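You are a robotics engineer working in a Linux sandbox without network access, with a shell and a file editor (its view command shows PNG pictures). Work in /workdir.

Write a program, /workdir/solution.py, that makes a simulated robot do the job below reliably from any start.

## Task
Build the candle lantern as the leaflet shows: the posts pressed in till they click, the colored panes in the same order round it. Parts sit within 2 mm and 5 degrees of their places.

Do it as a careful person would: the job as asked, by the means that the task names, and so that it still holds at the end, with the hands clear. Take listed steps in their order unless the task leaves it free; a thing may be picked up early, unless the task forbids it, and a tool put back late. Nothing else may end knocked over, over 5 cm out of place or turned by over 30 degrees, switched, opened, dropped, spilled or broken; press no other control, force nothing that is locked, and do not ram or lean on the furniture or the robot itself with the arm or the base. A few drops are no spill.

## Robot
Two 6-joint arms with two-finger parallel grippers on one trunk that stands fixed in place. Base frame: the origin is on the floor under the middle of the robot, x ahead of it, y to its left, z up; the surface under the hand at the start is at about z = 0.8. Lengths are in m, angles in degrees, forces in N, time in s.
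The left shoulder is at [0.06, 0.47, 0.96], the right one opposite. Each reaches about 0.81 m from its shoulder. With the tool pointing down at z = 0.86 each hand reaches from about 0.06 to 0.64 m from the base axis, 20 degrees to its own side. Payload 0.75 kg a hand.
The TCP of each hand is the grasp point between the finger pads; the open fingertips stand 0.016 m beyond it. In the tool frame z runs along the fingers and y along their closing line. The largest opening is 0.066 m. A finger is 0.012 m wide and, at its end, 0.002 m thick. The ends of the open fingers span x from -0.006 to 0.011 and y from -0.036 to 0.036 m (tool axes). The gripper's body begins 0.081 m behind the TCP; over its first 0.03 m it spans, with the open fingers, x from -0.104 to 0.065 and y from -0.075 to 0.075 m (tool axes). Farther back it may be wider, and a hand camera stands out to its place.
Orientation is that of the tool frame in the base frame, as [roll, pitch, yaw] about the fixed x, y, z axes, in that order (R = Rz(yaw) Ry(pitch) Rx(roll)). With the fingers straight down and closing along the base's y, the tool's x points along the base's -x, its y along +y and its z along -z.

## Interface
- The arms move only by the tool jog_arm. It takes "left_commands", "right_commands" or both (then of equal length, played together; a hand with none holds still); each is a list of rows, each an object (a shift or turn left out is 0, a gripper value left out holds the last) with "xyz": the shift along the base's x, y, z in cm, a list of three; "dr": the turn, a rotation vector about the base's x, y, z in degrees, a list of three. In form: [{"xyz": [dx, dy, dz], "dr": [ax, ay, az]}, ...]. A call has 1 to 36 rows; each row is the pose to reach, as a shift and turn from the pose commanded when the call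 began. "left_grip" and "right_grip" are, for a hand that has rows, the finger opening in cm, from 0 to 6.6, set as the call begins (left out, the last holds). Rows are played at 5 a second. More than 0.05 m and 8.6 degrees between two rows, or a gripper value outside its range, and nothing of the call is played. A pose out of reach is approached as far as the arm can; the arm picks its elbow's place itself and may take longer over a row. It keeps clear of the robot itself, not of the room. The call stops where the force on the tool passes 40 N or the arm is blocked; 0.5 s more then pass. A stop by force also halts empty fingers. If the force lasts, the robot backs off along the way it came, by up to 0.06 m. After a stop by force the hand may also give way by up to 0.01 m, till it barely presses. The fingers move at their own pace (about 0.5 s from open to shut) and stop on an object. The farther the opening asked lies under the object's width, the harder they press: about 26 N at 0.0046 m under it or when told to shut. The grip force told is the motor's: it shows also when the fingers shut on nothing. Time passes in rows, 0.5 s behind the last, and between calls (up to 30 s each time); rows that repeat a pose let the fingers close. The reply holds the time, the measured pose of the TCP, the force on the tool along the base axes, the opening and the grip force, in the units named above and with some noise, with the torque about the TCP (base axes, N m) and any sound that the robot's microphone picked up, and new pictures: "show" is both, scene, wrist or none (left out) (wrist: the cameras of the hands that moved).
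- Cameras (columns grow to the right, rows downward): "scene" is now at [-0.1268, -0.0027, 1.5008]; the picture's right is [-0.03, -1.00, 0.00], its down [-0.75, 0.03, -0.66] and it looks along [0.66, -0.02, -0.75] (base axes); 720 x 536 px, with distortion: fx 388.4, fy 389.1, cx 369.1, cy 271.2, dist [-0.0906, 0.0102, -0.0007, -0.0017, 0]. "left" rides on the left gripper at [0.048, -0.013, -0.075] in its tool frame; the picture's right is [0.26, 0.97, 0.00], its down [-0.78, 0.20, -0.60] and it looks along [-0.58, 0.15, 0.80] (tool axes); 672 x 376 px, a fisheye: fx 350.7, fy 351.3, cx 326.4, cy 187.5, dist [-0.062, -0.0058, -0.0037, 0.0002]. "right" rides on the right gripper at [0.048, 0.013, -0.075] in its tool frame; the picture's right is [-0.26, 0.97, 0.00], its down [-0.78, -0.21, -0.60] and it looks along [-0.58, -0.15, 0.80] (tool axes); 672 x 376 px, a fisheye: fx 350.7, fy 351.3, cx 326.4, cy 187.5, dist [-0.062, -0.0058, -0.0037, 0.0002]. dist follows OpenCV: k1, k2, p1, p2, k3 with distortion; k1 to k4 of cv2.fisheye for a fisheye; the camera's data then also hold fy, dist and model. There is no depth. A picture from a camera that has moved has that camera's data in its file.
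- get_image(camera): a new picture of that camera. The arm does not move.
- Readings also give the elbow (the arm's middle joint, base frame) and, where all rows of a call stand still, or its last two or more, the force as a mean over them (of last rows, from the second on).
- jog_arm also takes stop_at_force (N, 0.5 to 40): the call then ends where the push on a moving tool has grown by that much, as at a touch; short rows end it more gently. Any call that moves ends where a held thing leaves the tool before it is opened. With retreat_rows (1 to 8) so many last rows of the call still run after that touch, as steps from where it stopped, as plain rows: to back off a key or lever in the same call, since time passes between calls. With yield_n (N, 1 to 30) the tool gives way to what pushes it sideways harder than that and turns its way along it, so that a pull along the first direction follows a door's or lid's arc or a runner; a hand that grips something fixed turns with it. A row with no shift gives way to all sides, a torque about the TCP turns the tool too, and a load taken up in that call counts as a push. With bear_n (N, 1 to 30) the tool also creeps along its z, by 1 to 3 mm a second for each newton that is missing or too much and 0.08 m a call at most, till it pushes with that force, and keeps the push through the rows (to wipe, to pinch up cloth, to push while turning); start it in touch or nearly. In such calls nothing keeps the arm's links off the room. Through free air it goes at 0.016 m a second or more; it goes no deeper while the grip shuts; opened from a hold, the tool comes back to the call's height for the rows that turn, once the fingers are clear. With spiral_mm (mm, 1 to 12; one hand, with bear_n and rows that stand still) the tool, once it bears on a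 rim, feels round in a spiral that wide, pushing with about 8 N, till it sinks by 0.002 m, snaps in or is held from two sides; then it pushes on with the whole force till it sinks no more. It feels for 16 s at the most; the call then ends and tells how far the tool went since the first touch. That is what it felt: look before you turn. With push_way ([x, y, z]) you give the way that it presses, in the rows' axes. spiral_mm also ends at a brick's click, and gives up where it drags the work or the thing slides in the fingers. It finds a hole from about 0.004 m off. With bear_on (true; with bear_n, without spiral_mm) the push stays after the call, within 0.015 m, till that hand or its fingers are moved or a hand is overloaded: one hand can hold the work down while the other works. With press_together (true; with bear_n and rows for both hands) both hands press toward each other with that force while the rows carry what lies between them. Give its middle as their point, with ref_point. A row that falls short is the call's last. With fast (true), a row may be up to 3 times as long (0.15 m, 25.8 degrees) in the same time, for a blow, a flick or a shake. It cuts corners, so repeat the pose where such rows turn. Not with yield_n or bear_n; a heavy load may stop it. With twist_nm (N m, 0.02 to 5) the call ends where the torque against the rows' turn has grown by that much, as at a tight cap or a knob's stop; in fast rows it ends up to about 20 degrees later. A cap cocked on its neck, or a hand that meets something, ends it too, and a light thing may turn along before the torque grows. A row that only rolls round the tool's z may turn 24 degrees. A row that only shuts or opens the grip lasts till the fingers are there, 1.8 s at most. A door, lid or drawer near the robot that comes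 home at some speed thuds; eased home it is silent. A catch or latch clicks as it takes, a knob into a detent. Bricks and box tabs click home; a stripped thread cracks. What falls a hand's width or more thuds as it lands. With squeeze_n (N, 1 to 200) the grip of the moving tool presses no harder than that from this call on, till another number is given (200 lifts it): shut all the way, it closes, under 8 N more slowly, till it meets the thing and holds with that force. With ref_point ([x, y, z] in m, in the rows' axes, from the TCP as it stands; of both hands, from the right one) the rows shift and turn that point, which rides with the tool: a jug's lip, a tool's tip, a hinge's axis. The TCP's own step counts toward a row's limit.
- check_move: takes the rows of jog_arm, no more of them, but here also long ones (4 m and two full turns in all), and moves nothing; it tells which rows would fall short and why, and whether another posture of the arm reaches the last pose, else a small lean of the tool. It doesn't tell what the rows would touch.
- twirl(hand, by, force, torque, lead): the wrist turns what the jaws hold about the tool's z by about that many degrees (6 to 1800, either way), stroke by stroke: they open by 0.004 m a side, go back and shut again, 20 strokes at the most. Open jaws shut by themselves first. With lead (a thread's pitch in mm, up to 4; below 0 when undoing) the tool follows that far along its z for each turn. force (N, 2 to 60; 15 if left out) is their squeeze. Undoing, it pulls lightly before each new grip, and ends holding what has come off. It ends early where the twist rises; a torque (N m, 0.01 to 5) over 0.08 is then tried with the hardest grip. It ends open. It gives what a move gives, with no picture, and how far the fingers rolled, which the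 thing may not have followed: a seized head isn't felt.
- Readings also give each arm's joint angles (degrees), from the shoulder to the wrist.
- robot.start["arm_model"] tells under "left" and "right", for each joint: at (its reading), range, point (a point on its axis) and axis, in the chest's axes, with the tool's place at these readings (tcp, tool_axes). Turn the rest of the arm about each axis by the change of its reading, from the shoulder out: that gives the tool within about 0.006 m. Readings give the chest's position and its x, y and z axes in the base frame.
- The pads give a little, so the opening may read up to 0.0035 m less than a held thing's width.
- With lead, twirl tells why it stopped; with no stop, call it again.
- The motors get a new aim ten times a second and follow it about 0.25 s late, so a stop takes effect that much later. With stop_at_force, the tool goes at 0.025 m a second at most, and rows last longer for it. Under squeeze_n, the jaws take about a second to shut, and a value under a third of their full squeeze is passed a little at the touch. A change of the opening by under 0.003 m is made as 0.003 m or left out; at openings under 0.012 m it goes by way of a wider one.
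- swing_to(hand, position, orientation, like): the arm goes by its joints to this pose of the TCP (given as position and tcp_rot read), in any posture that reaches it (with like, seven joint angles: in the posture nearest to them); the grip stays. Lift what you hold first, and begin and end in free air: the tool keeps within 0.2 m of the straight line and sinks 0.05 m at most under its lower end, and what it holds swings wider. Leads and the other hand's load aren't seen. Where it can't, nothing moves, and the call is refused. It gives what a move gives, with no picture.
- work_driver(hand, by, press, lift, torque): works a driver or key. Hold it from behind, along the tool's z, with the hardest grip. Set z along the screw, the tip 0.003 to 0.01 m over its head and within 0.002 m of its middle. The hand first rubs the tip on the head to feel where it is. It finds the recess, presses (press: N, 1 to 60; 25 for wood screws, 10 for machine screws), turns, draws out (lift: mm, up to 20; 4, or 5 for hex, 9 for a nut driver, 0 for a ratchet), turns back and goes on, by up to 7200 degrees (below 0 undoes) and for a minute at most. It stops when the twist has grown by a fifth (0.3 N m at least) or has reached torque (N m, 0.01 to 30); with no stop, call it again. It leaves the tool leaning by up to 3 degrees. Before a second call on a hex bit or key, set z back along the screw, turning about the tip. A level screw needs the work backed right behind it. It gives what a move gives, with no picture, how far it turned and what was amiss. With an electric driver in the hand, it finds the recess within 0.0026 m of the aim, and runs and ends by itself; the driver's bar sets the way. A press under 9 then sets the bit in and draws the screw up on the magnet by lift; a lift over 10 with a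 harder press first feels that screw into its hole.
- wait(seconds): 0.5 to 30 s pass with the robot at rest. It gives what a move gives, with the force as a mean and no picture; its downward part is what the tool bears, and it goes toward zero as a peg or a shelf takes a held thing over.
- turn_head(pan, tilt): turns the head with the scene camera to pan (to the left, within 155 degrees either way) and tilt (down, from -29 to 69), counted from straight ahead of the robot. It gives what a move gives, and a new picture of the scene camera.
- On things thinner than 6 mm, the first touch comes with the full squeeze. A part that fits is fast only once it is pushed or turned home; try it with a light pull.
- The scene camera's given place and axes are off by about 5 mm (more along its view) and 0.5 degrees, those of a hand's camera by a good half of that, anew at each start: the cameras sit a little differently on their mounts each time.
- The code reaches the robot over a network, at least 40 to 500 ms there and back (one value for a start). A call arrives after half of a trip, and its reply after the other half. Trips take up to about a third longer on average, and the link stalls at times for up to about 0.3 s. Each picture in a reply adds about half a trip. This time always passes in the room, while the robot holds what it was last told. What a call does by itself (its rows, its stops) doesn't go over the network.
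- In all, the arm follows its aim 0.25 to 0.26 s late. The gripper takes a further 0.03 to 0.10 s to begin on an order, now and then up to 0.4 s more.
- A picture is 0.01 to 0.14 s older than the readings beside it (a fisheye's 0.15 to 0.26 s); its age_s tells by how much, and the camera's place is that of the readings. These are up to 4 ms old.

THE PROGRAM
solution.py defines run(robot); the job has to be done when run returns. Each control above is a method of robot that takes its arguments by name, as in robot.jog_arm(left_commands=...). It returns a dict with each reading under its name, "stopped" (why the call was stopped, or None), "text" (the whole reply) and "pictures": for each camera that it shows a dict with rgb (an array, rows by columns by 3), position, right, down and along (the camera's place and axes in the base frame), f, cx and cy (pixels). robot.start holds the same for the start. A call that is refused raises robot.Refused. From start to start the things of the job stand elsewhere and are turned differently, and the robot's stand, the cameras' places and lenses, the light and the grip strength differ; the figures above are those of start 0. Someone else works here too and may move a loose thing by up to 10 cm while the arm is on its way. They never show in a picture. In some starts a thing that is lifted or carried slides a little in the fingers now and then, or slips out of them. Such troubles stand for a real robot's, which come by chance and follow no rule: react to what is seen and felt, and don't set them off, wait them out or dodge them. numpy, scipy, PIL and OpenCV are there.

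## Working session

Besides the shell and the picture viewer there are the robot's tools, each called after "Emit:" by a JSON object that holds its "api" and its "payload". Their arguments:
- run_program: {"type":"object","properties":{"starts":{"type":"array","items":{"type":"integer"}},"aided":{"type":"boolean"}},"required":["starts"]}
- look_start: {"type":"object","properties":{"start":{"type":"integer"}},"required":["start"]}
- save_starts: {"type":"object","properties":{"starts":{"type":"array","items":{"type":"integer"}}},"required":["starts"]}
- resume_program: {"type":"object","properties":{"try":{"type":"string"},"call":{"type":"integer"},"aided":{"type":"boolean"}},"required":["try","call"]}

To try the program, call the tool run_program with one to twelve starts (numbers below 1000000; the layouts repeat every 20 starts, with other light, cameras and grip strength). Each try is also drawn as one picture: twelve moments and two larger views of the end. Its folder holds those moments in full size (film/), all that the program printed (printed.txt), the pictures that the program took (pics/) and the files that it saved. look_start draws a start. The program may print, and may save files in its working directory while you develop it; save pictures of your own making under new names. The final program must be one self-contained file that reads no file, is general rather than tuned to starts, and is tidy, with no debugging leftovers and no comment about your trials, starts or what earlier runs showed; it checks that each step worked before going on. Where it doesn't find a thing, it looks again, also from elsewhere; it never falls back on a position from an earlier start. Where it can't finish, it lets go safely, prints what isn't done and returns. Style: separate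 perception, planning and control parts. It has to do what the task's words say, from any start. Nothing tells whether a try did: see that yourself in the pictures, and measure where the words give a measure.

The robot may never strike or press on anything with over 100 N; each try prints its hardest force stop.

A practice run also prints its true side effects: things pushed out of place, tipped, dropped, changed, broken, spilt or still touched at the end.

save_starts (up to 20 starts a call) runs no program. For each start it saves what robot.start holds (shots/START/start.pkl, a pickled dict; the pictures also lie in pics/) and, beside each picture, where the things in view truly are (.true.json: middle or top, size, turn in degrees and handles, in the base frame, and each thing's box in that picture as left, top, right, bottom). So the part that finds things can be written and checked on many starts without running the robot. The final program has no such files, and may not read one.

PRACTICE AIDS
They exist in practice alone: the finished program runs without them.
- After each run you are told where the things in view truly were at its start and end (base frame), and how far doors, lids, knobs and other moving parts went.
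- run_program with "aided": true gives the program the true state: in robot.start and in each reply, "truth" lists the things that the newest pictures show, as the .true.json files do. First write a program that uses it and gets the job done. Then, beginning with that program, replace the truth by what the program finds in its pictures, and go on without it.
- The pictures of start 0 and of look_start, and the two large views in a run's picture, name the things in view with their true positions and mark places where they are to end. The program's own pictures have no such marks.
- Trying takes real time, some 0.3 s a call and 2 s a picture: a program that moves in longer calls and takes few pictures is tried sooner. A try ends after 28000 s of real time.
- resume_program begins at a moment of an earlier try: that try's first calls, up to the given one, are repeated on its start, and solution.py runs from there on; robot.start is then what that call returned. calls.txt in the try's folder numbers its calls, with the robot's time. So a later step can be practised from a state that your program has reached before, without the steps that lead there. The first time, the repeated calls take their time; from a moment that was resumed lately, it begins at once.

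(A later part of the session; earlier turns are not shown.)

```bash
cd /workdir && cat src/m_arm.py; cat src/d_survey.py
```

```text
# ======================================================================================
# Control: soft, sticky joints are brought to the poses that the belief asks for
# ======================================================================================

def read_pose(reply, hand):
    rotation = Rotation.from_euler("xyz", reply[f"{hand}_tcp_rot"], degrees=True).as_matrix()
    return posed(rotation, reply[f"{hand}_position"])


class Mishap(Exception):
    """Something went wrong that another try may put right."""


class Rig:
    """The link to the robot: every reply updates the readings that the belief builds on."""

    def __init__(self, robot):
        self.robot, self.reply, self.sounds = robot, robot.start, []
        pictures = {hand: Picture(robot.start["pictures"][hand]) for hand in HANDS}
        self.belief = Belief({hand: inverse(read_pose(robot.start, hand)) @ pictures[hand].pose for hand in HANDS})
        self.take(robot.start)
        for hand in HANDS:
            self.belief.observe(hand, pictures[hand], [])
        self.arms = {hand: Arm(self, hand) for hand in HANDS}

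    def take(self, reply):
        if reply.get("heard"):
            self.sounds.append(str(reply["heard"]))
        for hand in HANDS:
            if f"{hand}_position" in reply:
                self.reply, self.belief.newly_read = reply, True
                self.belief.joints[hand] = self.belief.linkages[hand].solve(read_pose(reply, hand))
                self.belief.openings[hand] = reply[f"{hand}_width"]
        return reply

    def call(self, control, **arguments):
        try:
            return self.take(getattr(self.robot, control)(**arguments))
        except self.robot.Refused as refusal:
            raise Mishap(f"the robot refused a call ({refusal})") from None

    def picture(self, camera):
        return Picture(self.call("get_image", camera=camera)["pictures"][camera])

    def head_picture(self, pan, tilt):
        return Picture(self.call("turn_head", pan=pan, tilt=tilt)["pictures"]["scene"])

    def heard(self, sound):
        return any(sound in text for text in self.sounds)


class Arm:
    """One arm. A joint stops short of its command by its friction band and sags under gravity."""

    BAND = np.array([0.24, 0.70, 0.47, 0.18, 0.15, 0.35]) * DEG
    SAG = np.array([0.11, 0.11, 0.11, 0.9, 0.7, 0.9]) * DEG
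    GIVE = np.array([0.22, 0.22, 0.26, 1.2, 1.0, 1.2]) * DEG
    MASSES = ((1.3, 1, (0.03, 0, 0.15)), (1.0, 2, (0, 0, 0.17)), (1.1, 5, (0, 0, 0.09)))
    ROW_SHIFT, ROW_TURN, ROWS, LOADED_PACE = 0.036, 7 * DEG, 36, 0.35

    def __init__(self, rig, hand):
        self.rig, self.hand, self.belief = rig, hand, rig.belief
        self.linkage = rig.belief.linkages[hand]
        self.aim, self.adrift = read_pose(rig.reply, hand), False

    @property
    def joints(self):
        return self.belief.joints[self.hand]

    @property
    def command(self):
        return self.linkage.solve(self.aim)

    @property
    def tool(self):
        return self.belief.pose(self.hand)

    @property
    def opening(self):
        return self.belief.openings[self.hand]

    @property
    def force(self):
        return np.array(self.rig.reply[f"{self.hand}_contact_force"])

    def joints_for(self, pose):
        """The readings at which the tool is truly at this pose."""
        play = nudge(self.belief.mean[self.belief.blocks[self.hand, "play"]])
        return self.linkage.solve(pose @ inverse(play)) - self.belief.offsets(self.hand)

    def resting(self, joints):
        """The command that holds these joint angles in the middle of the friction bands."""
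        frames, torque = self.linkage.frames(joints), np.zeros(6)
        for mass, link, centre in self.MASSES:
            torque[:link + 1] -= 9.8 * mass * self.linkage.jacobian(joints, apply(frames[link], centre))[2, :link + 1]
        return joints - self.SAG * torque

    def play(self, commands, grip=None, may_stop=False, **options):
        """Plays joint commands as rows and keeps track of the commanded pose."""
        poses = []
        for command in commands:
            pose, last = self.linkage.tool(command), poses[-1] if poses else self.aim
            distance, angle = gap_between(last, pose)
            count = int(max(distance / 0.048, angle / (8.3 * DEG))) + 1
            poses += [between(last, pose, (k + 1) / count) for k in range(count)]
        if grip is not None:
            options[f"{self.hand}_grip"] = float(np.clip(grip * 100, 0, 6.6))
        for first in range(0, len(poses), self.ROWS):
            part = poses[first:first + self.ROWS]
            rows = [{"xyz": (100 * (pose - self.aim)[:3, 3]).tolist(),
                     "dr": (step_of(pose @ inverse(self.aim))[3:] / DEG).tolist()} for pose in part]
            reply = self.rig.call("jog_arm", **{f"{self.hand}_commands": rows}, **options)
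            self.aim = part[-1]
            trouble = reply["stopped"] or next((key for key in reply if "out of reach" in key), None)
            if trouble:
                self.aim, self.adrift = read_pose(reply, self.hand), True
                note('STOPPED', reply["text"])
                if may_stop:
                    break
                raise Mishap(f"the {self.hand} arm was stopped: {trouble}")
        return reply

    def follow(self, route, dwell=2, **options):
        """Leads the joints along a route of readings, each command ahead by the friction band."""
        route = np.array([self.joints, *route])
        lead, commands = np.zeros(6), []
        for before, joints in zip(route, route[1:]):
            lead = np.clip(lead + 8 * (joints - before), -self.BAND, self.BAND)
            commands.append(self.resting(joints) + lead)
        return self.play(commands + commands[-1:] * dwell + [self.resting(route[-1])], **options)

    def move(self, *poses, stride=ROW_SHIFT, **options):
        """Moves the tool along straight lines through the poses, gently if it holds something."""
        stops, route = [self.tool, *poses], []
        pace = self.LOADED_PACE if self.belief.children(self.hand) else 1
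        for start, end in zip(stops, poses):
            distance, angle = gap_between(start, end)
            count = int(max(distance / min(stride, pace * self.ROW_SHIFT), angle / (pace * self.ROW_TURN))) + 1
            route += [self.joints_for(between(start, end, (k + 1) / count)) for k in range(count)]
        return self.follow(route, **options)

    def relax(self):
        """Stops pushing, and stays."""
        return self.follow([self.joints], dwell=0)

    def press(self, point, force):
        """Commands a straight downward push at a point on the tool."""
        torque = -force * self.linkage.jacobian(self.joints, point)[2]
        end = self.resting(self.joints) + self.GIVE * torque + self.BAND * np.tanh(torque)
        return self.play([*np.linspace(self.command, end, 5)[1:], end, end], may_stop=True)

    def grip(self, opening, **options):
        return self.play([self.command] * 4, grip=opening, **options)

    def anchor(self):
        """Makes the arm's command exactly known, which after a stop it is not, by a swing to where it stands."""
        pose = self.linkage.tool(self.resting(self.joints))
        self.rig.call("swing_to", hand=self.hand, position=pose[:3, 3].tolist(),
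                      orientation=Rotation.from_matrix(pose[:3, :3]).as_euler("xyz", degrees=True).tolist())
        self.aim, self.adrift = pose, False

    def look(self, *names):
        """Takes a picture with the hand's camera and tells, by name, how well the parts are seen in it."""
        return self.belief.observe(self.hand, self.rig.picture(self.hand), names)


class Descent:
    """Brings a point on the tool down on a spot to within a fraction of a millimetre.

    Shoulder, elbow and wrist pitch always arrive sliding the same way, so their lag repeats and is learnt.
    The other joints stick while those move; they are stepped, or for the pan crept, till they are right.
    """

    LIFTING = np.array([0, 1, 1, 0, 1, 0], bool)
    RUN_UP = np.array([0, 0.6, 1, 0, 1, 0]) * DEG
    LEAST_STEP = {3: 0.7 * DEG, 5: 0.25 * DEG}
    BREAKAWAY, PAN_LAG, PAN_GAIN = 0.48 * DEG, 0.25 * DEG, 7
    WEIGHTS = np.array([1, 1, 1, 0.05, 0.05, 0.05])

    def __init__(self, arm):
        self.arm, self.trim, self.landings = arm, np.zeros(6), 0
        self.goal = self.way = self.senses = self.height = None

    def rates(self, point, twist, free):
        """Changes of the free joints that best give a shift of the point and a turn."""
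        rates = np.zeros(6)
        slopes = self.arm.linkage.jacobian(self.arm.joints, point)[:, free]
        rates[free] = np.linalg.lstsq(slopes * self.WEIGHTS[:, None], twist * self.WEIGHTS, rcond=None)[0]
        return rates

    def aim(self, tool, point):
        """Finds the readings that put the point where this tool pose has it; joints nearly right stay."""
        joints = self.arm.joints
        self.way = self.rates(point, -np.eye(6)[2], self.LIFTING)
        if self.senses is None:
            self.senses = self.LIFTING * np.where(self.way * 10 * MM < -0.15 * DEG, -1, 1)
        miss = self.arm.joints_for(tool) - joints
        twist = self.arm.linkage.jacobian(joints, point) @ miss
        free = np.ones(6, bool)
        for joint, least in self.LEAST_STEP.items():
            free[joint] = abs(miss[joint]) > least
            miss = self.rates(point, twist, free)
        self.goal = joints + miss

    def stuck_miss(self, point, half):
        """How far the joints that stick keep the point, and the ends of an edge through it, from the goal."""
        twist = self.arm.linkage.jacobian(self.arm.joints, point) @ (~self.LIFTING * (self.goal - self.arm.joints))
        return np.linalg.norm(twist[:2]) + half * abs(twist[5])

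    def commands(self, heights, sense=1, run_up=0.0, steady=False):
        """Commands for these heights over the spot, on the way down (sense 1) or up (sense -1)."""
        pan, roll = (self.goal - self.arm.joints)[[0, 5]]
        lead = sense * self.senses * self.arm.BAND
        lead[0] = np.clip((self.PAN_GAIN - 1) * pan, -self.PAN_LAG, self.PAN_LAG)
        lead[5] = np.sign(roll) * max(0, self.BREAKAWAY - abs(roll))
        if steady:
            lead[0] = np.clip(lead[0] + pan, -self.PAN_LAG, self.PAN_LAG) - pan
        extra = self.senses * np.maximum(0, self.RUN_UP - self.senses * self.way * 10 * MM)
        return [self.arm.resting(self.goal - height * self.way - share * extra) + lead + self.trim
                for height, share in zip(heights, np.broadcast_to(run_up, len(heights)))]

    def hover(self, height):
        """Backs off and comes down to this height over the spot."""
        shares, self.height = np.array([2 / 3, 1 / 3, 0, 0]), height
        up, down = self.commands([height + 10 * MM] * 2, -1, 1.0), self.commands(height + 10 * MM * shares, 1, shares)
        self.arm.play(up + down)

    def learn(self):
        """Takes the lag of the lifting joints from a hover."""
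        self.landings += 1
        self.trim += self.LIFTING * (self.goal - self.height * self.way - self.arm.joints) / (self.landings + 0.4)

    def sink(self, distance):
        """Goes on down from the last height."""
        heights = self.height - distance * np.array([0.2, 0.4, 0.6, 0.8, 1, 1])
        self.height = heights[-1]
        self.arm.play(self.commands(heights, steady=True))


class Match(NamedTuple):
    """How well a part's silhouette, at a place and in an attitude, covers its colours in a picture."""
    score: float
    place: np.ndarray
    attitude: np.ndarray


class Guess(NamedTuple):
    """Where a survey takes a part to be, and how far that may be off."""
    pose: np.ndarray
    deviations: np.ndarray

    @property
    def rough(self):
        return self.deviations[0] > 4 * MM


class Survey:
    """Finds parts in a picture of the head's camera by their colours and silhouettes."""

    # Logarithms, counted from the mat's colour: red and blue over green, their spreads, and the range of green.
    COLOURS = {"mat": (0.0, 0.0, 0.025, 0.025, -0.45, 0.08), "table": (0.26, -0.24, 0.035, 0.04, -0.45, 0.3),
               "walnut": (0.4, -0.28, 0.045, 0.07, -1.0, -0.35), "white": (0.11, -0.06, 0.05, 0.07, -0.15, 0.55),
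               "gold": (0.26, -0.76, 0.09, 0.18, -1.1, -0.2), "pink": (0.31, -0.02, 0.05, 0.05, -0.7, 0.1),
               "blue": (-0.09, 0.22, 0.05, 0.06, -0.6, 0.15), "green": (-0.05, -0.21, 0.05, 0.055, -0.7, 0.1),
               "yellow": (0.21, -0.47, 0.045, 0.08, -0.25, 0.35), "other": (0.1, 0.0, 0.25, 0.25, -2.0, 0.6)}
    FEATURES = np.array([[1, 0, 0], [-1, -1, 1], [0, 1, 0]])
    TILE, MARGIN = 0.06, 300
    MAT_ERROR, FALLEN_ERROR, BUMP_ERROR = spread(3, 0.5, 0.2, 1), spread(8, 3, 5, 8), spread(4, 0, 8, 2)
    RACKS = {"post": (0, MM * np.array([(55, y, 12) for y in (-105, -35, 35, 105)])),
             "pane": (1, MM * np.array([(x, -65, 0) for x in (-75, -25, 25, 75)]))}

    def __init__(self, picture, earlier=None):
        """Whatever an earlier survey has left unexplained is taken for clutter."""
        self.picture, self.view = picture, inverse(picture.pose)
        self.maps = self.colour_maps()
        self.covered = 1 - self.maps["mat"] - self.maps["table"]
        self.floors = []
        self.mats = self.find_mats()
        self.floors = [(mat, MAT_HALF) for mat in self.mats]
        self.covered = np.zeros_like(self.covered)
        if earlier and gap_between(picture.pose, earlier.picture.pose)[1] < 0.2 * DEG:
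            for colour, clutter in earlier.maps.items():
                self.maps[colour] *= 1 - cv2.dilate(clutter, np.ones((2, 2)))

    def pixels(self, points):
        return self.picture.project(apply(self.view, points)) + self.MARGIN

    def colour_maps(self):
        """For each colour, how surely each pixel has it. The mats serve as the white balance."""
        ground = np.mgrid[0.28:0.62:0.01, -0.5:0.5:0.01, TABLE:1].reshape(3, -1).T
        logs = np.log(self.picture.sample(self.pixels(ground) - self.MARGIN).clip(0) + 8)
        red, blue, bright = (logs @ self.FEATURES).T
        wood = red - blue > np.median(red - blue)
        mat = np.median(logs[(red < np.median(red[wood]) - 0.15) & (bright > np.median(bright[wood]) - 0.5)], axis=0)
        logs, odds = np.log(self.picture.rgb + 8), {}
        for colour, (red, blue, red_spread, blue_spread, darkest, brightest) in self.COLOURS.items():
            light = np.clip(logs[..., 1:2] - mat[1], darkest, brightest)
            misses = (logs - np.minimum(mat + light + (red, 0, blue), np.log(255 + 8))) @ self.FEATURES
            squares = np.sum((misses / (red_spread, blue_spread, 0.06)) ** 2, axis=2)
            odds[colour] = (1 + squares / 8) ** -5.5 / (red_spread * blue_spread * (brightest - darkest))
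        total = sum(odds.values())
        return {colour: np.pad(np.float32(value / total), self.MARGIN) for colour, value in odds.items()}

    def resting(self, place, attitude):
        """The pose of a part that rests at this place: on the plinth, on a mat or on the bare table."""
        height = max((frame[2, 3] for frame, half in self.floors if within(frame, half, place)), default=TABLE)
        return shift(*place[:2], height) @ attitude

    def silhouette(self, patches, pose):
        """The corner in the picture and, by colour, the masks of convex patches (corners, colours) at this pose."""
        corners, colours = apply(pose, patches[0]), patches[1]
        outlines, names = self.pixels(corners), sorted(set(colours))
        corner = outlines.min((0, 1)).astype(int) - 4
        canvas = np.zeros((outlines.max((0, 1)).astype(int) + 6 - corner)[::-1], np.uint8)
        for k in np.argsort(-np.linalg.norm(apply(self.view, corners.mean(1)), axis=1)):
            hull = cv2.convexHull(np.int32((outlines[k] - corner) * 16))
            cv2.fillConvexPoly(canvas, hull, 1 + names.index(colours[k]), shift=4)
        return corner, {name: np.float32(canvas == 1 + k) for k, name in enumerate(names) if np.any(canvas == 1 + k)}

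    def match(self, patches, place, attitude, reach):
        """The best match within so many pixels of a place."""
        pose = self.resting(place, attitude)
        (left, top), masks = self.silhouette(patches, pose)
        outside, scores = 1 - sum(masks.values()), 0
        window = np.s_[top - reach:top + outside.shape[0] + reach, left - reach:left + outside.shape[1] + reach]
        for colour, mask in masks.items():
            seen = self.maps[colour][window]
            own = cv2.matchTemplate(np.maximum(seen, 0.3 * self.covered[window]), mask, cv2.TM_CCORR)
            spill = cv2.matchTemplate(seen, cv2.dilate(mask, np.ones((7, 7))) * outside, cv2.TM_CCORR)
            scores += np.sqrt(mask.sum()) * own / (mask.sum() + spill)
        _, score, _, best = cv2.minMaxLoc(scores / sum(np.sqrt(mask.sum()) for mask in masks.values()))
        here, *aside = self.pixels(pose[:3, 3] + MM * np.array([0 * X, X, Y]))
        offset = np.linalg.solve((aside - here).T, np.array(best) - reach)
        return Match(score, place + MM * np.r_[offset, 0], attitude)

    def search(self, patches, attitudes, zone):
        """Score and pose of the best match in a zone (frame, half sides): tile by tile, then by ever finer turns."""
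        frame, half = zone[0], np.array(zone[1])
        tile = min(self.TILE, 2 * half.min())
        reach, matches = int(tile / (3.2 * MM)), []

        def best(candidates, count):
            inside = [match for match in candidates if within(frame, half + 0.02, match.place)]
            return sorted(inside, key=lambda match: -match.score)[:count]

        def nearby(match, step):
            return [self.match(patches, match.place, turn(Z * yaw) @ match.attitude, 3) for yaw in (0, -step, step)]

        rows = [(np.arange(count) - (count - 1) / 2) * tile for count in np.ceil(2 * half / tile)]
        for place in apply(frame, list(itertools.product(*rows, [0]))):
            if (self.picture.shows(self.pixels(place) - self.MARGIN)
                    and self.match(patches, place, attitudes[0], reach).score > 0.15):
                matches += best([self.match(patches, place, attitude, reach) for attitude in attitudes], 1)
        for step in (8, 4, 2, 1) if len(attitudes) > 1 else ():
            matches = [finer for match in best(matches, 4) for finer in best(nearby(match, step * DEG), 1)]
        score, place, attitude = next(iter(best(matches, 1)), Match(0, frame[:3, 3], attitudes[0]))
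        return score, self.resting(place, attitude)

    def explain(self, patches, pose):
        """Takes a part that is found out of the colour maps."""
        (left, top), masks = self.silhouette(patches, pose)
        mask = cv2.dilate(sum(masks.values()), np.ones((3, 3)))
        window = np.s_[top:top + mask.shape[0], left:left + mask.shape[1]]
        self.covered[window] = np.maximum(self.covered[window], mask)
        for colour in {*masks, "gold"}:
            self.maps[colour][window] *= 1 - mask

    @staticmethod
    def patches(parts):
        """The corners and the colours of the solids of parts (name, shape, pose)."""
        solids = [(apply(pose, np.resize(solid.corners(), (24, 3))), solid.colour or name.split()[0])
                  for name, shape, pose in parts for solid in shape.solids]
        return np.array([corners for corners, _ in solids]), [colour for _, colour in solids]

    def find_mats(self):
        """The mat of the posts and that of the panes, if both are seen."""
        attitudes = [level(0, 0, MAT_TOP - TABLE, yaw * DEG) for yaw in (0, -12, 12, -24, 24)]
        found = [self.search(self.patches([("mat", MAT, shift())]), attitudes, (shift(0.45, y, TABLE), (0.2, 0.2)))
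                 for y in (0.3, -0.25)]
        return [pose for score, pose in found] if min(score for score, _ in found) > 0.35 else []

    def whereabouts(self, kind, heading):
        """How a kind of part may rest, the usual way first: the least score, the attitudes, the zone and the error."""
        posts, panes = self.mats
        bench = between(posts, panes, 0.5) @ shift(x=0.01), (0.19, gap_between(posts, panes)[0] / 2 + 0.26)
        post_rack, pane_rack = (posts @ shift(x=0.055), (0.005, 0.12)), (panes @ shift(y=-0.065), (0.09, 0.015))
        plinth = level(0, 0, PLINTH_TOP - TABLE, heading - 37.5 * DEG)
        return {
            "plinth": [(0.4, turned(plinth, 90, 15), bench, spread(3, 0.5, 0.2, 2))],
            "top": [(0.4, turned(shift(), 180, 15), bench, spread(3, 3, 3, 2))],
            "candle": [(0.52, [shift()] * 2, bench, spread(5, 4, 10, 0.1)),
                       (0.35, turned(CANDLE_LYING, 360, 30), bench, self.FALLEN_ERROR)],
            "post": [(0.33, [level(0, 0, 12 * MM, yaw_of(posts))], post_rack, spread(2.5, 1, 1.5, 3)),
                     (0.38, turned(POST_LYING, 180, 15), bench, self.FALLEN_ERROR),
                     (0.4, [POST_STANDING] * 2, bench, spread(7, 2, 6, 20))],
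            "pane": [(0.33, [level(0, 0, 0, yaw_of(panes) + 90 * DEG)], pane_rack, spread(2, 1, 1.5, 1.5)),
                     (0.4, turned(PANE_LYING, 180, 15), bench, self.FALLEN_ERROR)],
        }[kind]

    def racked(self, kind, pose):
        """The pose, put at the nearest place of the part's rack."""
        mat, places = self.RACKS[kind]
        places = apply(self.mats[mat], places)
        return posed(pose, places[np.linalg.norm(places - pose[:3, 3], axis=1).argmin()])

    def find(self, name, shape, fixed=(), heading=0.0, thorough=False):
        """Guesses at the pose of a part, which may have others (name, shape, pose) fixed to it.

        The first match will do, unless the search is thorough and the part is in no rack.
        """
        kind, patches, guesses = name.split()[-1], self.patches([(name, shape, shift()), *fixed]), []
        ways = self.whereabouts(kind, heading)
        for _ in range(1 + thorough):
            for index, (least, attitudes, zone, deviations) in enumerate(ways):
                score, pose = self.search(patches, attitudes, zone)
                self.score = score
                if score > least and index == 0 and kind in self.RACKS:
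                    self.explain(patches, pose)
                    return [Guess(self.racked(kind, pose), np.hypot(deviations, thorough * self.BUMP_ERROR))]
                if score > least:
                    guesses.append(Guess(pose, deviations))
                    if not thorough:
                        break
            for guess in guesses:
                self.explain(patches, guess.pose)
        return guesses

    def find_lantern(self, fixed, heading):
        """Guesses at the plinth, with the parts on it, turned by no more than an eighth from a heading."""
        guesses = self.find("plinth", PLINTH, fixed, heading)
        self.floors += [(guess.pose, PLINTH_HALF) for guess in guesses]
        return guesses
```

```bash
cd /workdir && cat src/c_belief.py; cat src/b_picture.py
```

```text
def fingers_shape(hand, opening):
    """The outlines of the blades at their tips; the finger on the camera's side shows other edges than its mate."""
    mirror = 1 if hand == "left" else -1
    near = (((8.5, -1.75, 14.4), (17.8, -22.9, -33)), ((7.8, -0.1, 14.5), (-0.4, 0.2, 15)),
            ((-1.2, 0.1, 15.2), (-17.6, -4.5, -29.9)))
    far = (((8.4, 1.2, 14.9), (17.2, 21.1, -29.6)), ((-1.8, 0.1, 13.5), (-16.7, 4.3, -27.6)))
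    shape = Shape()
    for side, lines in ((-1, near), (1, far)):
        for ends in lines:
            shape.line(*(ends + side * Y * opening / MM / 2) * (1, mirror, 1))
    return shape


FINGER_HULLS = [ConvexHull(MM * np.array(corners)) for corners in (
    [(8.5, 0, 15), (8.5, 2, 15), (-1.5, 0, 15), (18, 22, -31), (18, 3, -31), (-17, 4, -29),
     (-29, 8, -65), (23, 28, -60), (-29, 40, -65), (21, 4, -60)],
    [(18 + 11.5 * np.cos(a), y, -52 + 11.5 * np.sin(a)) for a in np.arange(0, 6.2, 0.5) for y in (4, 25)])]


def behind_finger(points, eye, margin):
    """Which points a finger hides; points and eye are in the frame of the finger on the side of +y."""
    hidden = np.zeros(len(points), bool)
    for hull in FINGER_HULLS:
        normals, levels = hull.equations[:, :3], hull.equations[:, 3] - margin
        rate = (eye - points) @ normals.T + 1e-12
        crossing = -(points @ normals.T + levels) / rate
        hidden |= np.where(rate < 0, crossing, 0).max(1).clip(0) < np.where(rate > 0, crossing, 1).min(1).clip(max=1)
    return hidden


@dataclass
class Body:
    """A thing in the belief, with its pose in its parent's frame as it was first taken to be."""
    shape: Shape
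    pose: np.ndarray
    parent: str = None
    slack: np.ndarray = None  # how far it may have slid unnoticed
    fast: bool = False        # it is one piece with its parent


@dataclass
class Sighting:
    """How well a part's edges matched a picture."""
    points: int = 0
    match: float = 0.0

    def __bool__(self):
        return self.points >= 12 and self.match > 0.5

    @property
    def clear(self):
        """It is beyond doubt."""
        return bool(self) and self.match > 0.66

    @property
    def evidence(self):
        """The edge points that matched, less those that did not."""
        return self.points * (2 * self.match - 1)

    @property
    def missing(self):
        """It would have shown if it were there."""
        return self.points >= 25 and not self


class Belief:
    """A Kalman filter over the arms' joint offsets, the cameras' mounts and the poses of the parts.

    A part's pose is relative to its parent: the room, a hand, or the part that it is fixed to.
    """

    OFFSET_SPREAD = np.array([0.8, 0.5, 0.5, 2.5, 1.6, 2.5]) * DEG
    MOUNT_SPREAD = spread(1.8, 4.5, 0.25, 0.25)
    PLAY_SPREAD = spread(0.4, 0.4, 0.15, 0.15)
    GRIP_SLACK = np.array([3 * MM, 0.3 * MM, 4 * MM, 0.5 * DEG, 4 * DEG, 0.5 * DEG])
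    SLIDE_SPREAD = np.array([6 * MM, 0.3 * MM, 4 * MM, 0.5 * DEG, 10 * DEG, 0.5 * DEG])
    SLIDES = np.arange(-12, 31, 6) * MM
    TABLE_SLACK, GUESS_SPREAD = spread(6, 0, 0, 4), spread(9, 3, 5, 11)

    def __init__(self, mounts):
        self.mounts = mounts
        self.linkages = {hand: Linkage(hand) for hand in HANDS}
        self.joints, self.openings, self.newly_read = {}, {}, True
        self.bodies, self.blocks = {}, {}
        self.mean, self.covariance = np.zeros(0), np.zeros((0, 0))
        self.random = np.random.default_rng(0)
        for hand in HANDS:
            self.restart((hand, "offsets"), self.OFFSET_SPREAD)
            self.restart((hand, "mount"), self.MOUNT_SPREAD)
            self.restart((hand, "play"), self.PLAY_SPREAD)

    def restart(self, key, deviations):
        """Forgets what is known about a block of six values in the state."""
        if key not in self.blocks:
            self.blocks[key] = slice(len(self.mean), len(self.mean) + 6)
            self.mean, self.covariance = np.pad(self.mean, (0, 6)), np.pad(self.covariance, (0, 6))
        block = self.blocks[key]
        self.mean[block] = self.covariance[block] = self.covariance[:, block] = 0
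        self.covariance[block, block] = np.diag(deviations ** 2)

    def doubt(self, key, deviations):
        self.covariance[self.blocks[key], self.blocks[key]] += np.diag(deviations ** 2)

    def doubt_together(self, names, deviations):
        """Adds an error that the poses of these parts share."""
        for first, second in itertools.product(names, names):
            self.covariance[self.blocks[first], self.blocks[second]] += np.diag(deviations ** 2)

    def place(self, name, shape, pose, deviations, parent=None):
        """Starts afresh with a part at this pose in the room."""
        slack = self.GRIP_SLACK if parent in HANDS else None if parent else self.TABLE_SLACK
        self.bodies[name] = Body(shape, inverse(self.pose(parent)) @ pose, parent, slack, fast=not deviations.any())
        self.restart(name, deviations)

    def children(self, parent):
        return [name for name, body in self.bodies.items() if body.parent == parent]

    def pieces(self, name):
        """A part and those that are fast to it."""
        return [name] + [child for child in self.children(name) if self.bodies[child].fast]

    def compound(self, name):
        shape = self.bodies[name].shape
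        for piece in self.pieces(name)[1:]:
            shape = shape.joined(self.bodies[piece].shape, self.bodies[piece].pose)
        return shape

    def middle(self, name):
        return apply(self.pose(name), self.compound(name).cloud().mean(0))

    def offsets(self, hand):
        return self.mean[self.blocks[hand, "offsets"]]

    def pose(self, name, state=None):
        """The pose in the room of a part, a hand's tool, a finger (hand, side) or a camera (hand, "mount")."""
        state = self.mean if state is None else state
        if name is None:
            return np.eye(4)
        if name in HANDS:
            tool = self.linkages[name].tool(self.joints[name] + state[self.blocks[name, "offsets"]])
            return tool @ nudge(state[self.blocks[name, "play"]])
        if name in self.bodies:
            body = self.bodies[name]
            pivot = shift() if body.parent in HANDS else shift(*body.pose[:3, 3])
            return self.pose(body.parent, state) @ pivot @ nudge(state[self.blocks[name]]) @ inverse(pivot) @ body.pose
        hand, which = name
        if which == "mount":
            return self.pose(hand, state) @ self.mounts[hand] @ nudge(state[self.blocks[name]])
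        return self.pose(hand, state) @ shift(y=which * self.openings[hand] / 2)

    def relative(self, name, frame, state=None):
        return inverse(self.pose(frame, state)) @ self.pose(name, state)

    def chain(self, name):
        """The blocks of the state on which a pose depends."""
        if name is None:
            return set()
        if name in HANDS:
            return {(name, "offsets"), (name, "play")}
        if name in self.bodies:
            return {name} | self.chain(self.bodies[name].parent)
        return ({name} & set(self.blocks)) | self.chain(name[0])

    def linearised(self, name, frame, state):
        """A relative pose and its derivative by the state."""
        pose = self.relative(name, frame, state)
        slopes = np.zeros((6, len(state)))
        for key in self.chain(name) ^ self.chain(frame):
            for k in range(self.blocks[key].start, self.blocks[key].stop):
                varied = state.copy()
                varied[k] += 1e-6
                change = (inverse(pose) @ self.relative(name, frame, varied) - np.eye(4)) / 1e-6
                slopes[:, k] = *change[:3, 3], change[2, 1], change[0, 2], change[1, 0]
        return pose, slopes

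    def uncertainty(self, name, frame):
        slopes = self.linearised(name, frame, self.mean)[1]
        return slopes @ self.covariance @ slopes.T + 1e-12 * np.eye(6)

    def correct(self, name, frame, pose, information, gradient):
        """Takes in a measured relative pose, given as a quadratic cost about that pose."""
        state = self.mean
        for _ in range(3):
            predicted, slopes = self.linearised(name, frame, state)
            shared = self.covariance @ slopes.T
            gain = shared @ np.linalg.inv(np.eye(6) + information @ slopes @ shared)
            miss = step_of(inverse(pose) @ predicted) + slopes @ (self.mean - state)
            state = self.mean - gain @ (gradient + information @ miss)
        self.mean = state
        self.covariance = self.covariance - gain @ information @ shared.T
        self.covariance = (self.covariance + self.covariance.T) / 2

    def renew_play(self):
        """After new readings, the play in the arms is unknown again."""
        for hand in HANDS * self.newly_read:
            self.restart((hand, "play"), self.PLAY_SPREAD)
        self.newly_read = False

    def observe(self, hand, picture, names):
        """Fits the open fingers and then the named parts to a hand's picture, and tells how well each part was seen."""
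        self.renew_play()
        if self.openings[hand] > 40 * MM:
            self.track(hand, picture, hand, fingers_shape(hand, self.openings[hand]))
        return {name: self.track(hand, picture, name, self.compound(name), self.bodies[name].slack) for name in names}

    def recognise(self, hand, picture, name, poses):
        """Believes a loose part to rest in one of these poses if that matches better. Tells whether one did."""
        camera, shape = (hand, "mount"), self.bodies[name].shape
        believed = self.fitted(picture, camera, name, shape).sighting
        if believed.match > 0.8:
            return False
        fits = []
        for pose in poses:
            axes = np.kron(np.eye(2), pose[:3, :3])
            prior = inverse(self.pose(camera)) @ pose, axes.T * self.GUESS_SPREAD ** 2 @ axes
            fits += [fit for fit in [self.fitted(picture, camera, name, shape, prior)] if fit.sighting.clear]
        best = max(fits, key=lambda fit: fit.sighting.evidence, default=None)
        if best is None or best.sighting.evidence < believed.evidence + 8:
            return False
        self.place(name, shape, self.pose(camera) @ best.pose, self.GUESS_SPREAD / 2)
        return True

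    def follow_slide(self, name, pictures):
        """Fits a held part to pictures (hand, picture) in turn, also from wherever it may have slid between the pads.

        What matches best is believed. Tells whether the part is clearly seen.
        """
        self.renew_play()
        body, mean, covariance, outcomes = self.bodies[name], self.mean, self.covariance, []
        down = -self.pose(body.parent)[2, :3] * (1, 0, 1)
        for slid, way in [(False, 0), *((True, way) for way in self.SLIDES)]:
            self.mean, self.covariance = mean.copy(), covariance.copy()
            self.mean[self.blocks[name]][:3] += way * down
            self.doubt(name, slid * self.SLIDE_SPREAD)
            sightings = [self.track(hand, picture, name, body.shape) for hand, picture in pictures]
            merit = sum(sighting.evidence - 20 * slid for sighting in sightings)
            outcomes.append((merit, sightings, self.mean, self.covariance))
        _, sightings, self.mean, self.covariance = max(outcomes, key=lambda outcome: outcome[0])
        note('  slide', name, [round(o[0]) for o in outcomes], sightings, fmt(nudge(self.mean[self.blocks[name]])))
        return any(sighting.clear for sighting in sightings)

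    def tell_ends(self, hand, picture, name):
        """Whether a part shows a pale and a gilt end. If they are the other way round, it is believed so."""
        camera, shape, paleness = (hand, "mount"), self.bodies[name].shape, []
        pose = self.relative(name, camera)
        for points in shape.ends:
            points = apply(pose, points[~shape.hides(points, inverse(pose)[:3, 3], -1.6 * MM)])
            points = points[self.unhidden(name, camera, points)]
            if len(points) > 2:
                red, _, blue = picture.sample(picture.project(points)).T + 8
                paleness.append(np.percentile(blue / red, 25))
        note('ends', np.round(paleness, 2))
        if len(paleness) < 2 or np.ptp(paleness) < 0.08:
            return False
        if paleness[1] > paleness[0]:
            flip = shift(*sum(points.mean(0) for points in shape.ends)) @ turn(X * np.pi)
            self.place(name, shape, self.pose(name) @ flip, spread(3, 1.5, 2, 2))
        return True

    def unhidden(self, name, camera, points):
        """Which points of a part, given in the camera's frame, neither a hand nor another part hides."""
        clear = np.ones(len(points), bool)
        if name in self.bodies:
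            points = points - 0.5 * MM * unit(points)
            for hand, side in itertools.product(HANDS, (-1, 1)):
                view = np.diag([1, side, 1, 1]) @ self.relative(camera, (hand, side))
                margin = 0.0 if self.bodies[name].parent == hand == camera[0] else 1.2 * MM
                clear &= ~behind_finger(apply(view, points), view[:3, 3], margin)
            view = self.relative(camera, OTHER[camera[0]])
            clear &= ~GRIPPER.hides(apply(view, points), view[:3, 3], 0)
            for other in self.bodies.keys() - {*self.pieces(name), *MATS}:
                view = self.relative(camera, other)
                margin = 0.0 if self.bodies[name].parent == other else 0.8 * MM
                clear &= ~self.bodies[other].shape.hides(apply(view, points), view[:3, 3], margin)
        return clear

    def visible_edges(self, picture, camera, name, shape, pose):
        """Evenly spaced edge points of a part at this pose before the camera that can be told apart."""
        eye = inverse(pose)[:3, 3]
        points, directions = shape.outline(eye)
        pixels = picture.project(apply(pose, points))
        lengths = np.linalg.norm(picture.project(apply(pose, points + MM * directions)) - pixels, axis=1)
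        keep = (np.diff(np.cumsum(lengths) // 4.5, prepend=0) > 0) & picture.shows(pixels)
        points, directions = points[keep], directions[keep]
        keep = ~shape.hides(points, eye, -0.1 * MM) & self.unhidden(name, camera, apply(pose, points))
        points, directions = points[keep], directions[keep]
        pixels, normals = picture.project_edges(apply(pose, points), directions @ pose[:3, :3].T)
        apart = pixels[None] - pixels[:, None]
        across = np.abs(np.sum(apart * normals[:, None], 2))
        crowded = np.any((np.linalg.norm(apart, axis=2) < 4.2) & (across > 0.5) & (across < 3)
                         & (np.abs(normals @ normals.T) > 0.97), axis=1)
        aside = 0.3 * MM * unit(np.cross(directions, points - eye))
        inner = np.all([shape.hides(2 * points - eye + side * aside, eye, 0) for side in (-1, 1)], axis=0)
        return points[~(crowded & inner)], directions[~(crowded & inner)]

    def fitted(self, picture, camera, name, shape, prior=None):
        """The fit of a part near a pose before the camera (pose, covariance), by default near the believed one."""
        pose, covariance = prior or (self.relative(name, camera), self.uncertainty(name, camera))
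        fit = EdgeFit(picture, pose, covariance, lambda pose: self.visible_edges(picture, camera, name, shape, pose))
        fit.run(self.random)
        return fit

    def track(self, hand, picture, name, shape, slack=None):
        """Fits one part. If it matches clearly better within the slack, it is believed to have moved."""
        camera = (hand, "mount")
        fit = self.fitted(picture, camera, name, shape)
        if slack is not None and fit.sighting.match < 0.93:
            covariance = self.covariance.copy()
            self.doubt(name, slack)
            moved = self.fitted(picture, camera, name, shape)
            telling = moved.sighting.points >= 45 or self.bodies[name].parent == hand
            if telling and moved.sighting and moved.sighting.match > fit.sighting.match + 0.06:
                fit = moved
            else:
                self.covariance = covariance
        if fit.sighting:
            self.correct(name, camera, fit.pose, fit.information, fit.gradient)
        return fit.sighting


class EdgeFit:
    """Finds the pose of one part before a camera, near a predicted one, at which its edges lie on the picture's."""

    EDGE_NOISE, INDEPENDENT_POINTS = 0.4, 40

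    def __init__(self, picture, predicted, covariance, edges_at):
        self.picture, self.predicted, self.covariance, self.edges_at = picture, predicted, covariance, edges_at
        self.pose, self.sighting = predicted, Sighting()
        self.information = self.gradient = self.points = self.directions = None

    def pixels(self):
        return self.picture.project_edges(apply(self.pose, self.points), self.directions @ self.pose[:3, :3].T)

    def slopes(self):
        """How each edge pixel moves with a step of the pose."""
        def at(step):
            return self.picture.project(apply(self.pose @ nudge(step), self.points))
        return np.stack([at(step) - at(0 * step) for step in 1e-6 * np.eye(6)], axis=-1) / 1e-6

    def search(self, random):
        """Tries many poses within the uncertainty and narrows in on the best."""
        root = np.linalg.cholesky(self.covariance)
        slopes = self.slopes().reshape(-1, 6) @ root
        stiffness = slopes.T @ slopes / len(self.points)
        blur = np.sqrt(np.trace(stiffness))
        if blur < 1.5:
            return
        some = random.permutation(len(self.points))[:70]
        points, normals = self.points[some], self.pixels()[1][some]
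        draws = 1.2 * random.standard_normal((int(np.clip(400 * blur, 1000, 9000)), 6))
        for tolerance in [t for t in (10, 6, 4) if t < blur] + [2.5, 2]:
            steps = draws @ root.T
            rotations = Rotation.from_rotvec(steps[:, 3:]).as_matrix()
            moved = np.einsum("kij,nj->kni", rotations, points) + steps[:, None, :3]
            pixels = self.picture.project(apply(self.predicted, moved))
            hits = np.maximum(0, 1 - (self.picture.edge_gaps(pixels, normals[None]) / tolerance) ** 2)
            score = np.where(self.picture.shows(pixels), hits, 0.4).mean(1) - 0.004 * np.sum(draws ** 2, 1)
            best = np.argsort(-score)[:40]
            self.pose = self.predicted @ nudge(steps[best[0]])
            scatter = np.linalg.inv(stiffness / (0.3 * tolerance) ** 2 + 4 * np.eye(6))
            draws = np.repeat(draws[best], 40, 0) + random.multivariate_normal(np.zeros(6), scatter, 1600)

    def refine(self, reach):
        """Pulls the part's edges onto the picture's within so many pixels, by robust least squares."""
        pixels, normals = self.pixels()
        offsets, weights = self.picture.find_edges(pixels, normals, reach)
        slopes = np.einsum("ni,nik->nk", normals, self.slopes())
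        prior = np.linalg.inv(self.covariance)
        strayed = step_of(inverse(self.predicted) @ self.pose)
        scale = min(1, self.INDEPENDENT_POINTS / (weights.sum() + 1e-9)) / self.EDGE_NOISE ** 2
        step = np.zeros(6)
        for _ in range(8):
            trust = scale * weights / (1 + ((slopes @ step - offsets) / (reach / 4)) ** 2)
            self.information = slopes.T * trust @ slopes
            step = np.linalg.solve(self.information + prior, slopes.T @ (trust * offsets) - prior @ strayed)
        misses = slopes @ step - offsets
        self.pose, self.gradient = self.pose @ nudge(step), slopes.T @ (trust * misses)
        self.sighting = Sighting(len(pixels), float(np.mean((np.abs(misses) < 1) & (weights > 0.1))))

    def run(self, random):
        for reach in (None, 4, 2.5, 2):
            self.points, self.directions = self.edges_at(self.pose)
            if len(self.points) < 12:
                self.sighting = Sighting(len(self.points))
                return
            if reach is None:
                self.search(random)
            else:
                self.refine(reach)


# ======================================================================================
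# Perception: pictures, and the belief about arms and parts that is fitted to their edges
# ======================================================================================

class Picture:
    """One camera picture with its lens, and the edges in it."""

    DIRECTIONS = 8

    def __init__(self, data):
        self.rgb = data["rgb"].astype(np.float32)
        self.size = np.array(self.rgb.shape[1::-1])
        self.focal, self.centre = np.array([data["f"], data["fy"]]), np.array([data["cx"], data["cy"]])
        self.distortion, self.fisheye = np.array(data["dist"]), data["model"] == "fisheye"
        axes = np.array([data["right"], data["down"], data["along"]]).T
        self.pose = posed(Rotation.from_matrix(axes).as_matrix(), data["position"])
        self.gaps = None

    def project(self, points):
        """Pixels of points that are given in the camera's frame."""
        xy, z, k = points[..., :2], points[..., 2:], self.distortion
        if self.fisheye:
            radius = np.linalg.norm(xy, axis=-1, keepdims=True) + 1e-12
            angle = np.minimum(np.arctan2(radius, z), 1.35)
            return xy / radius * angle * np.polyval([*k[::-1], 1], angle ** 2) * self.focal + self.centre
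        xy = np.clip(xy / np.maximum(z, 0.01), -1.6, 1.6)
        square = np.sum(xy ** 2, axis=-1, keepdims=True)
        slant = np.array([k[3], k[2]])
        bent = xy * (np.polyval([k[4], k[1], k[0], 1], square) + 2 * (xy @ slant)[..., None]) + square * slant
        return bent * self.focal + self.centre

    def project_edges(self, points, directions):
        """Pixels of edge points, and the edges' normals there."""
        pixels = self.project(points)
        along = unit(self.project(points + 1e-4 * directions) - pixels)
        return pixels, along[..., ::-1] * (-1, 1)

    def sample(self, pixels):
        grid = pixels.astype(np.float32).reshape(len(pixels), -1, 2)
        values = cv2.remap(self.rgb, grid, None, cv2.INTER_CUBIC, borderMode=cv2.BORDER_REPLICATE)
        return values.reshape(*pixels.shape[:-1], 3)

    def shows(self, pixels):
        inside = np.all((pixels > 4) & (pixels < self.size - 5), axis=-1)
        return inside & (np.linalg.norm(pixels - self.centre, axis=-1) < (335 if self.fisheye else np.inf))

    def edge_gaps(self, pixels, normals):
        """How far each pixel is from an edge that runs the same way."""
        if self.gaps is None:
            smooth = cv2.GaussianBlur(np.log(self.rgb + 20), None, 1.0)
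            across, down = (cv2.Sobel(smooth, cv2.CV_32F, *order) / 8 for order in ((1, 0), (0, 1)))
            edges = cv2.Canny((across * 1000).astype(np.int16), (down * 1000).astype(np.int16), 18, 32,
                              L2gradient=True) > 0
            angle = np.arctan2(2 * np.sum(across * down, 2), np.sum(across ** 2 - down ** 2, 2)) / 2
            sector = np.pi / self.DIRECTIONS
            self.gaps = np.array([cv2.distanceTransform(
                np.uint8(~(edges & (np.abs(wrap(angle - k * sector, np.pi)) < sector))), cv2.DIST_L2, 3)
                for k in range(self.DIRECTIONS)])
        column, row = np.moveaxis(np.clip(np.rint(pixels), 0, self.size - 1).astype(int), -1, 0)
        way = np.rint(np.arctan2(normals[..., 1], normals[..., 0]) / np.pi * self.DIRECTIONS).astype(int)
        return self.gaps[way % self.DIRECTIONS, row, column]

    def find_edges(self, pixels, normals, reach):
        """For each pixel, the offset along its normal to the most likely edge, and that edge's weight."""
        offsets = np.arange(-reach - 1.5, reach + 1.6, 0.25)
        line = pixels[:, None] + offsets[:, None] * normals[:, None]
        along = normals[:, None, ::-1] * (1, -1)
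        profile = sum(self.sample(line + k * along) for k in (-1.2, 0, 1.2)) / 3
        slope = np.linalg.norm(profile[:, 6:] - profile[:, :-6], axis=2)
        offsets = offsets[3:-3]
        contrast = slope / (profile[:, 3:-3].mean(2) + 20)
        peaks = np.zeros(slope.shape, bool)
        peaks[:, 1:-1] = (slope[:, 1:-1] >= slope[:, :-2]) & (slope[:, 1:-1] > slope[:, 2:])
        merit = peaks * np.minimum(contrast, 0.3) * np.exp(-(offsets / reach) ** 2)
        rows, best = np.arange(len(pixels)), np.clip(merit.argmax(1), 1, len(offsets) - 2)
        before, peak, after = (slope[rows, best + k] for k in (-1, 0, 1))
        fine = np.clip((before - after) / (before - 2 * peak + after - 1e-9) / 2, -1, 1) * 0.25
        return offsets[best] + fine, peaks[rows, best] * np.clip((contrast[rows, best] - 0.04) / 0.12, 0, 1)
```

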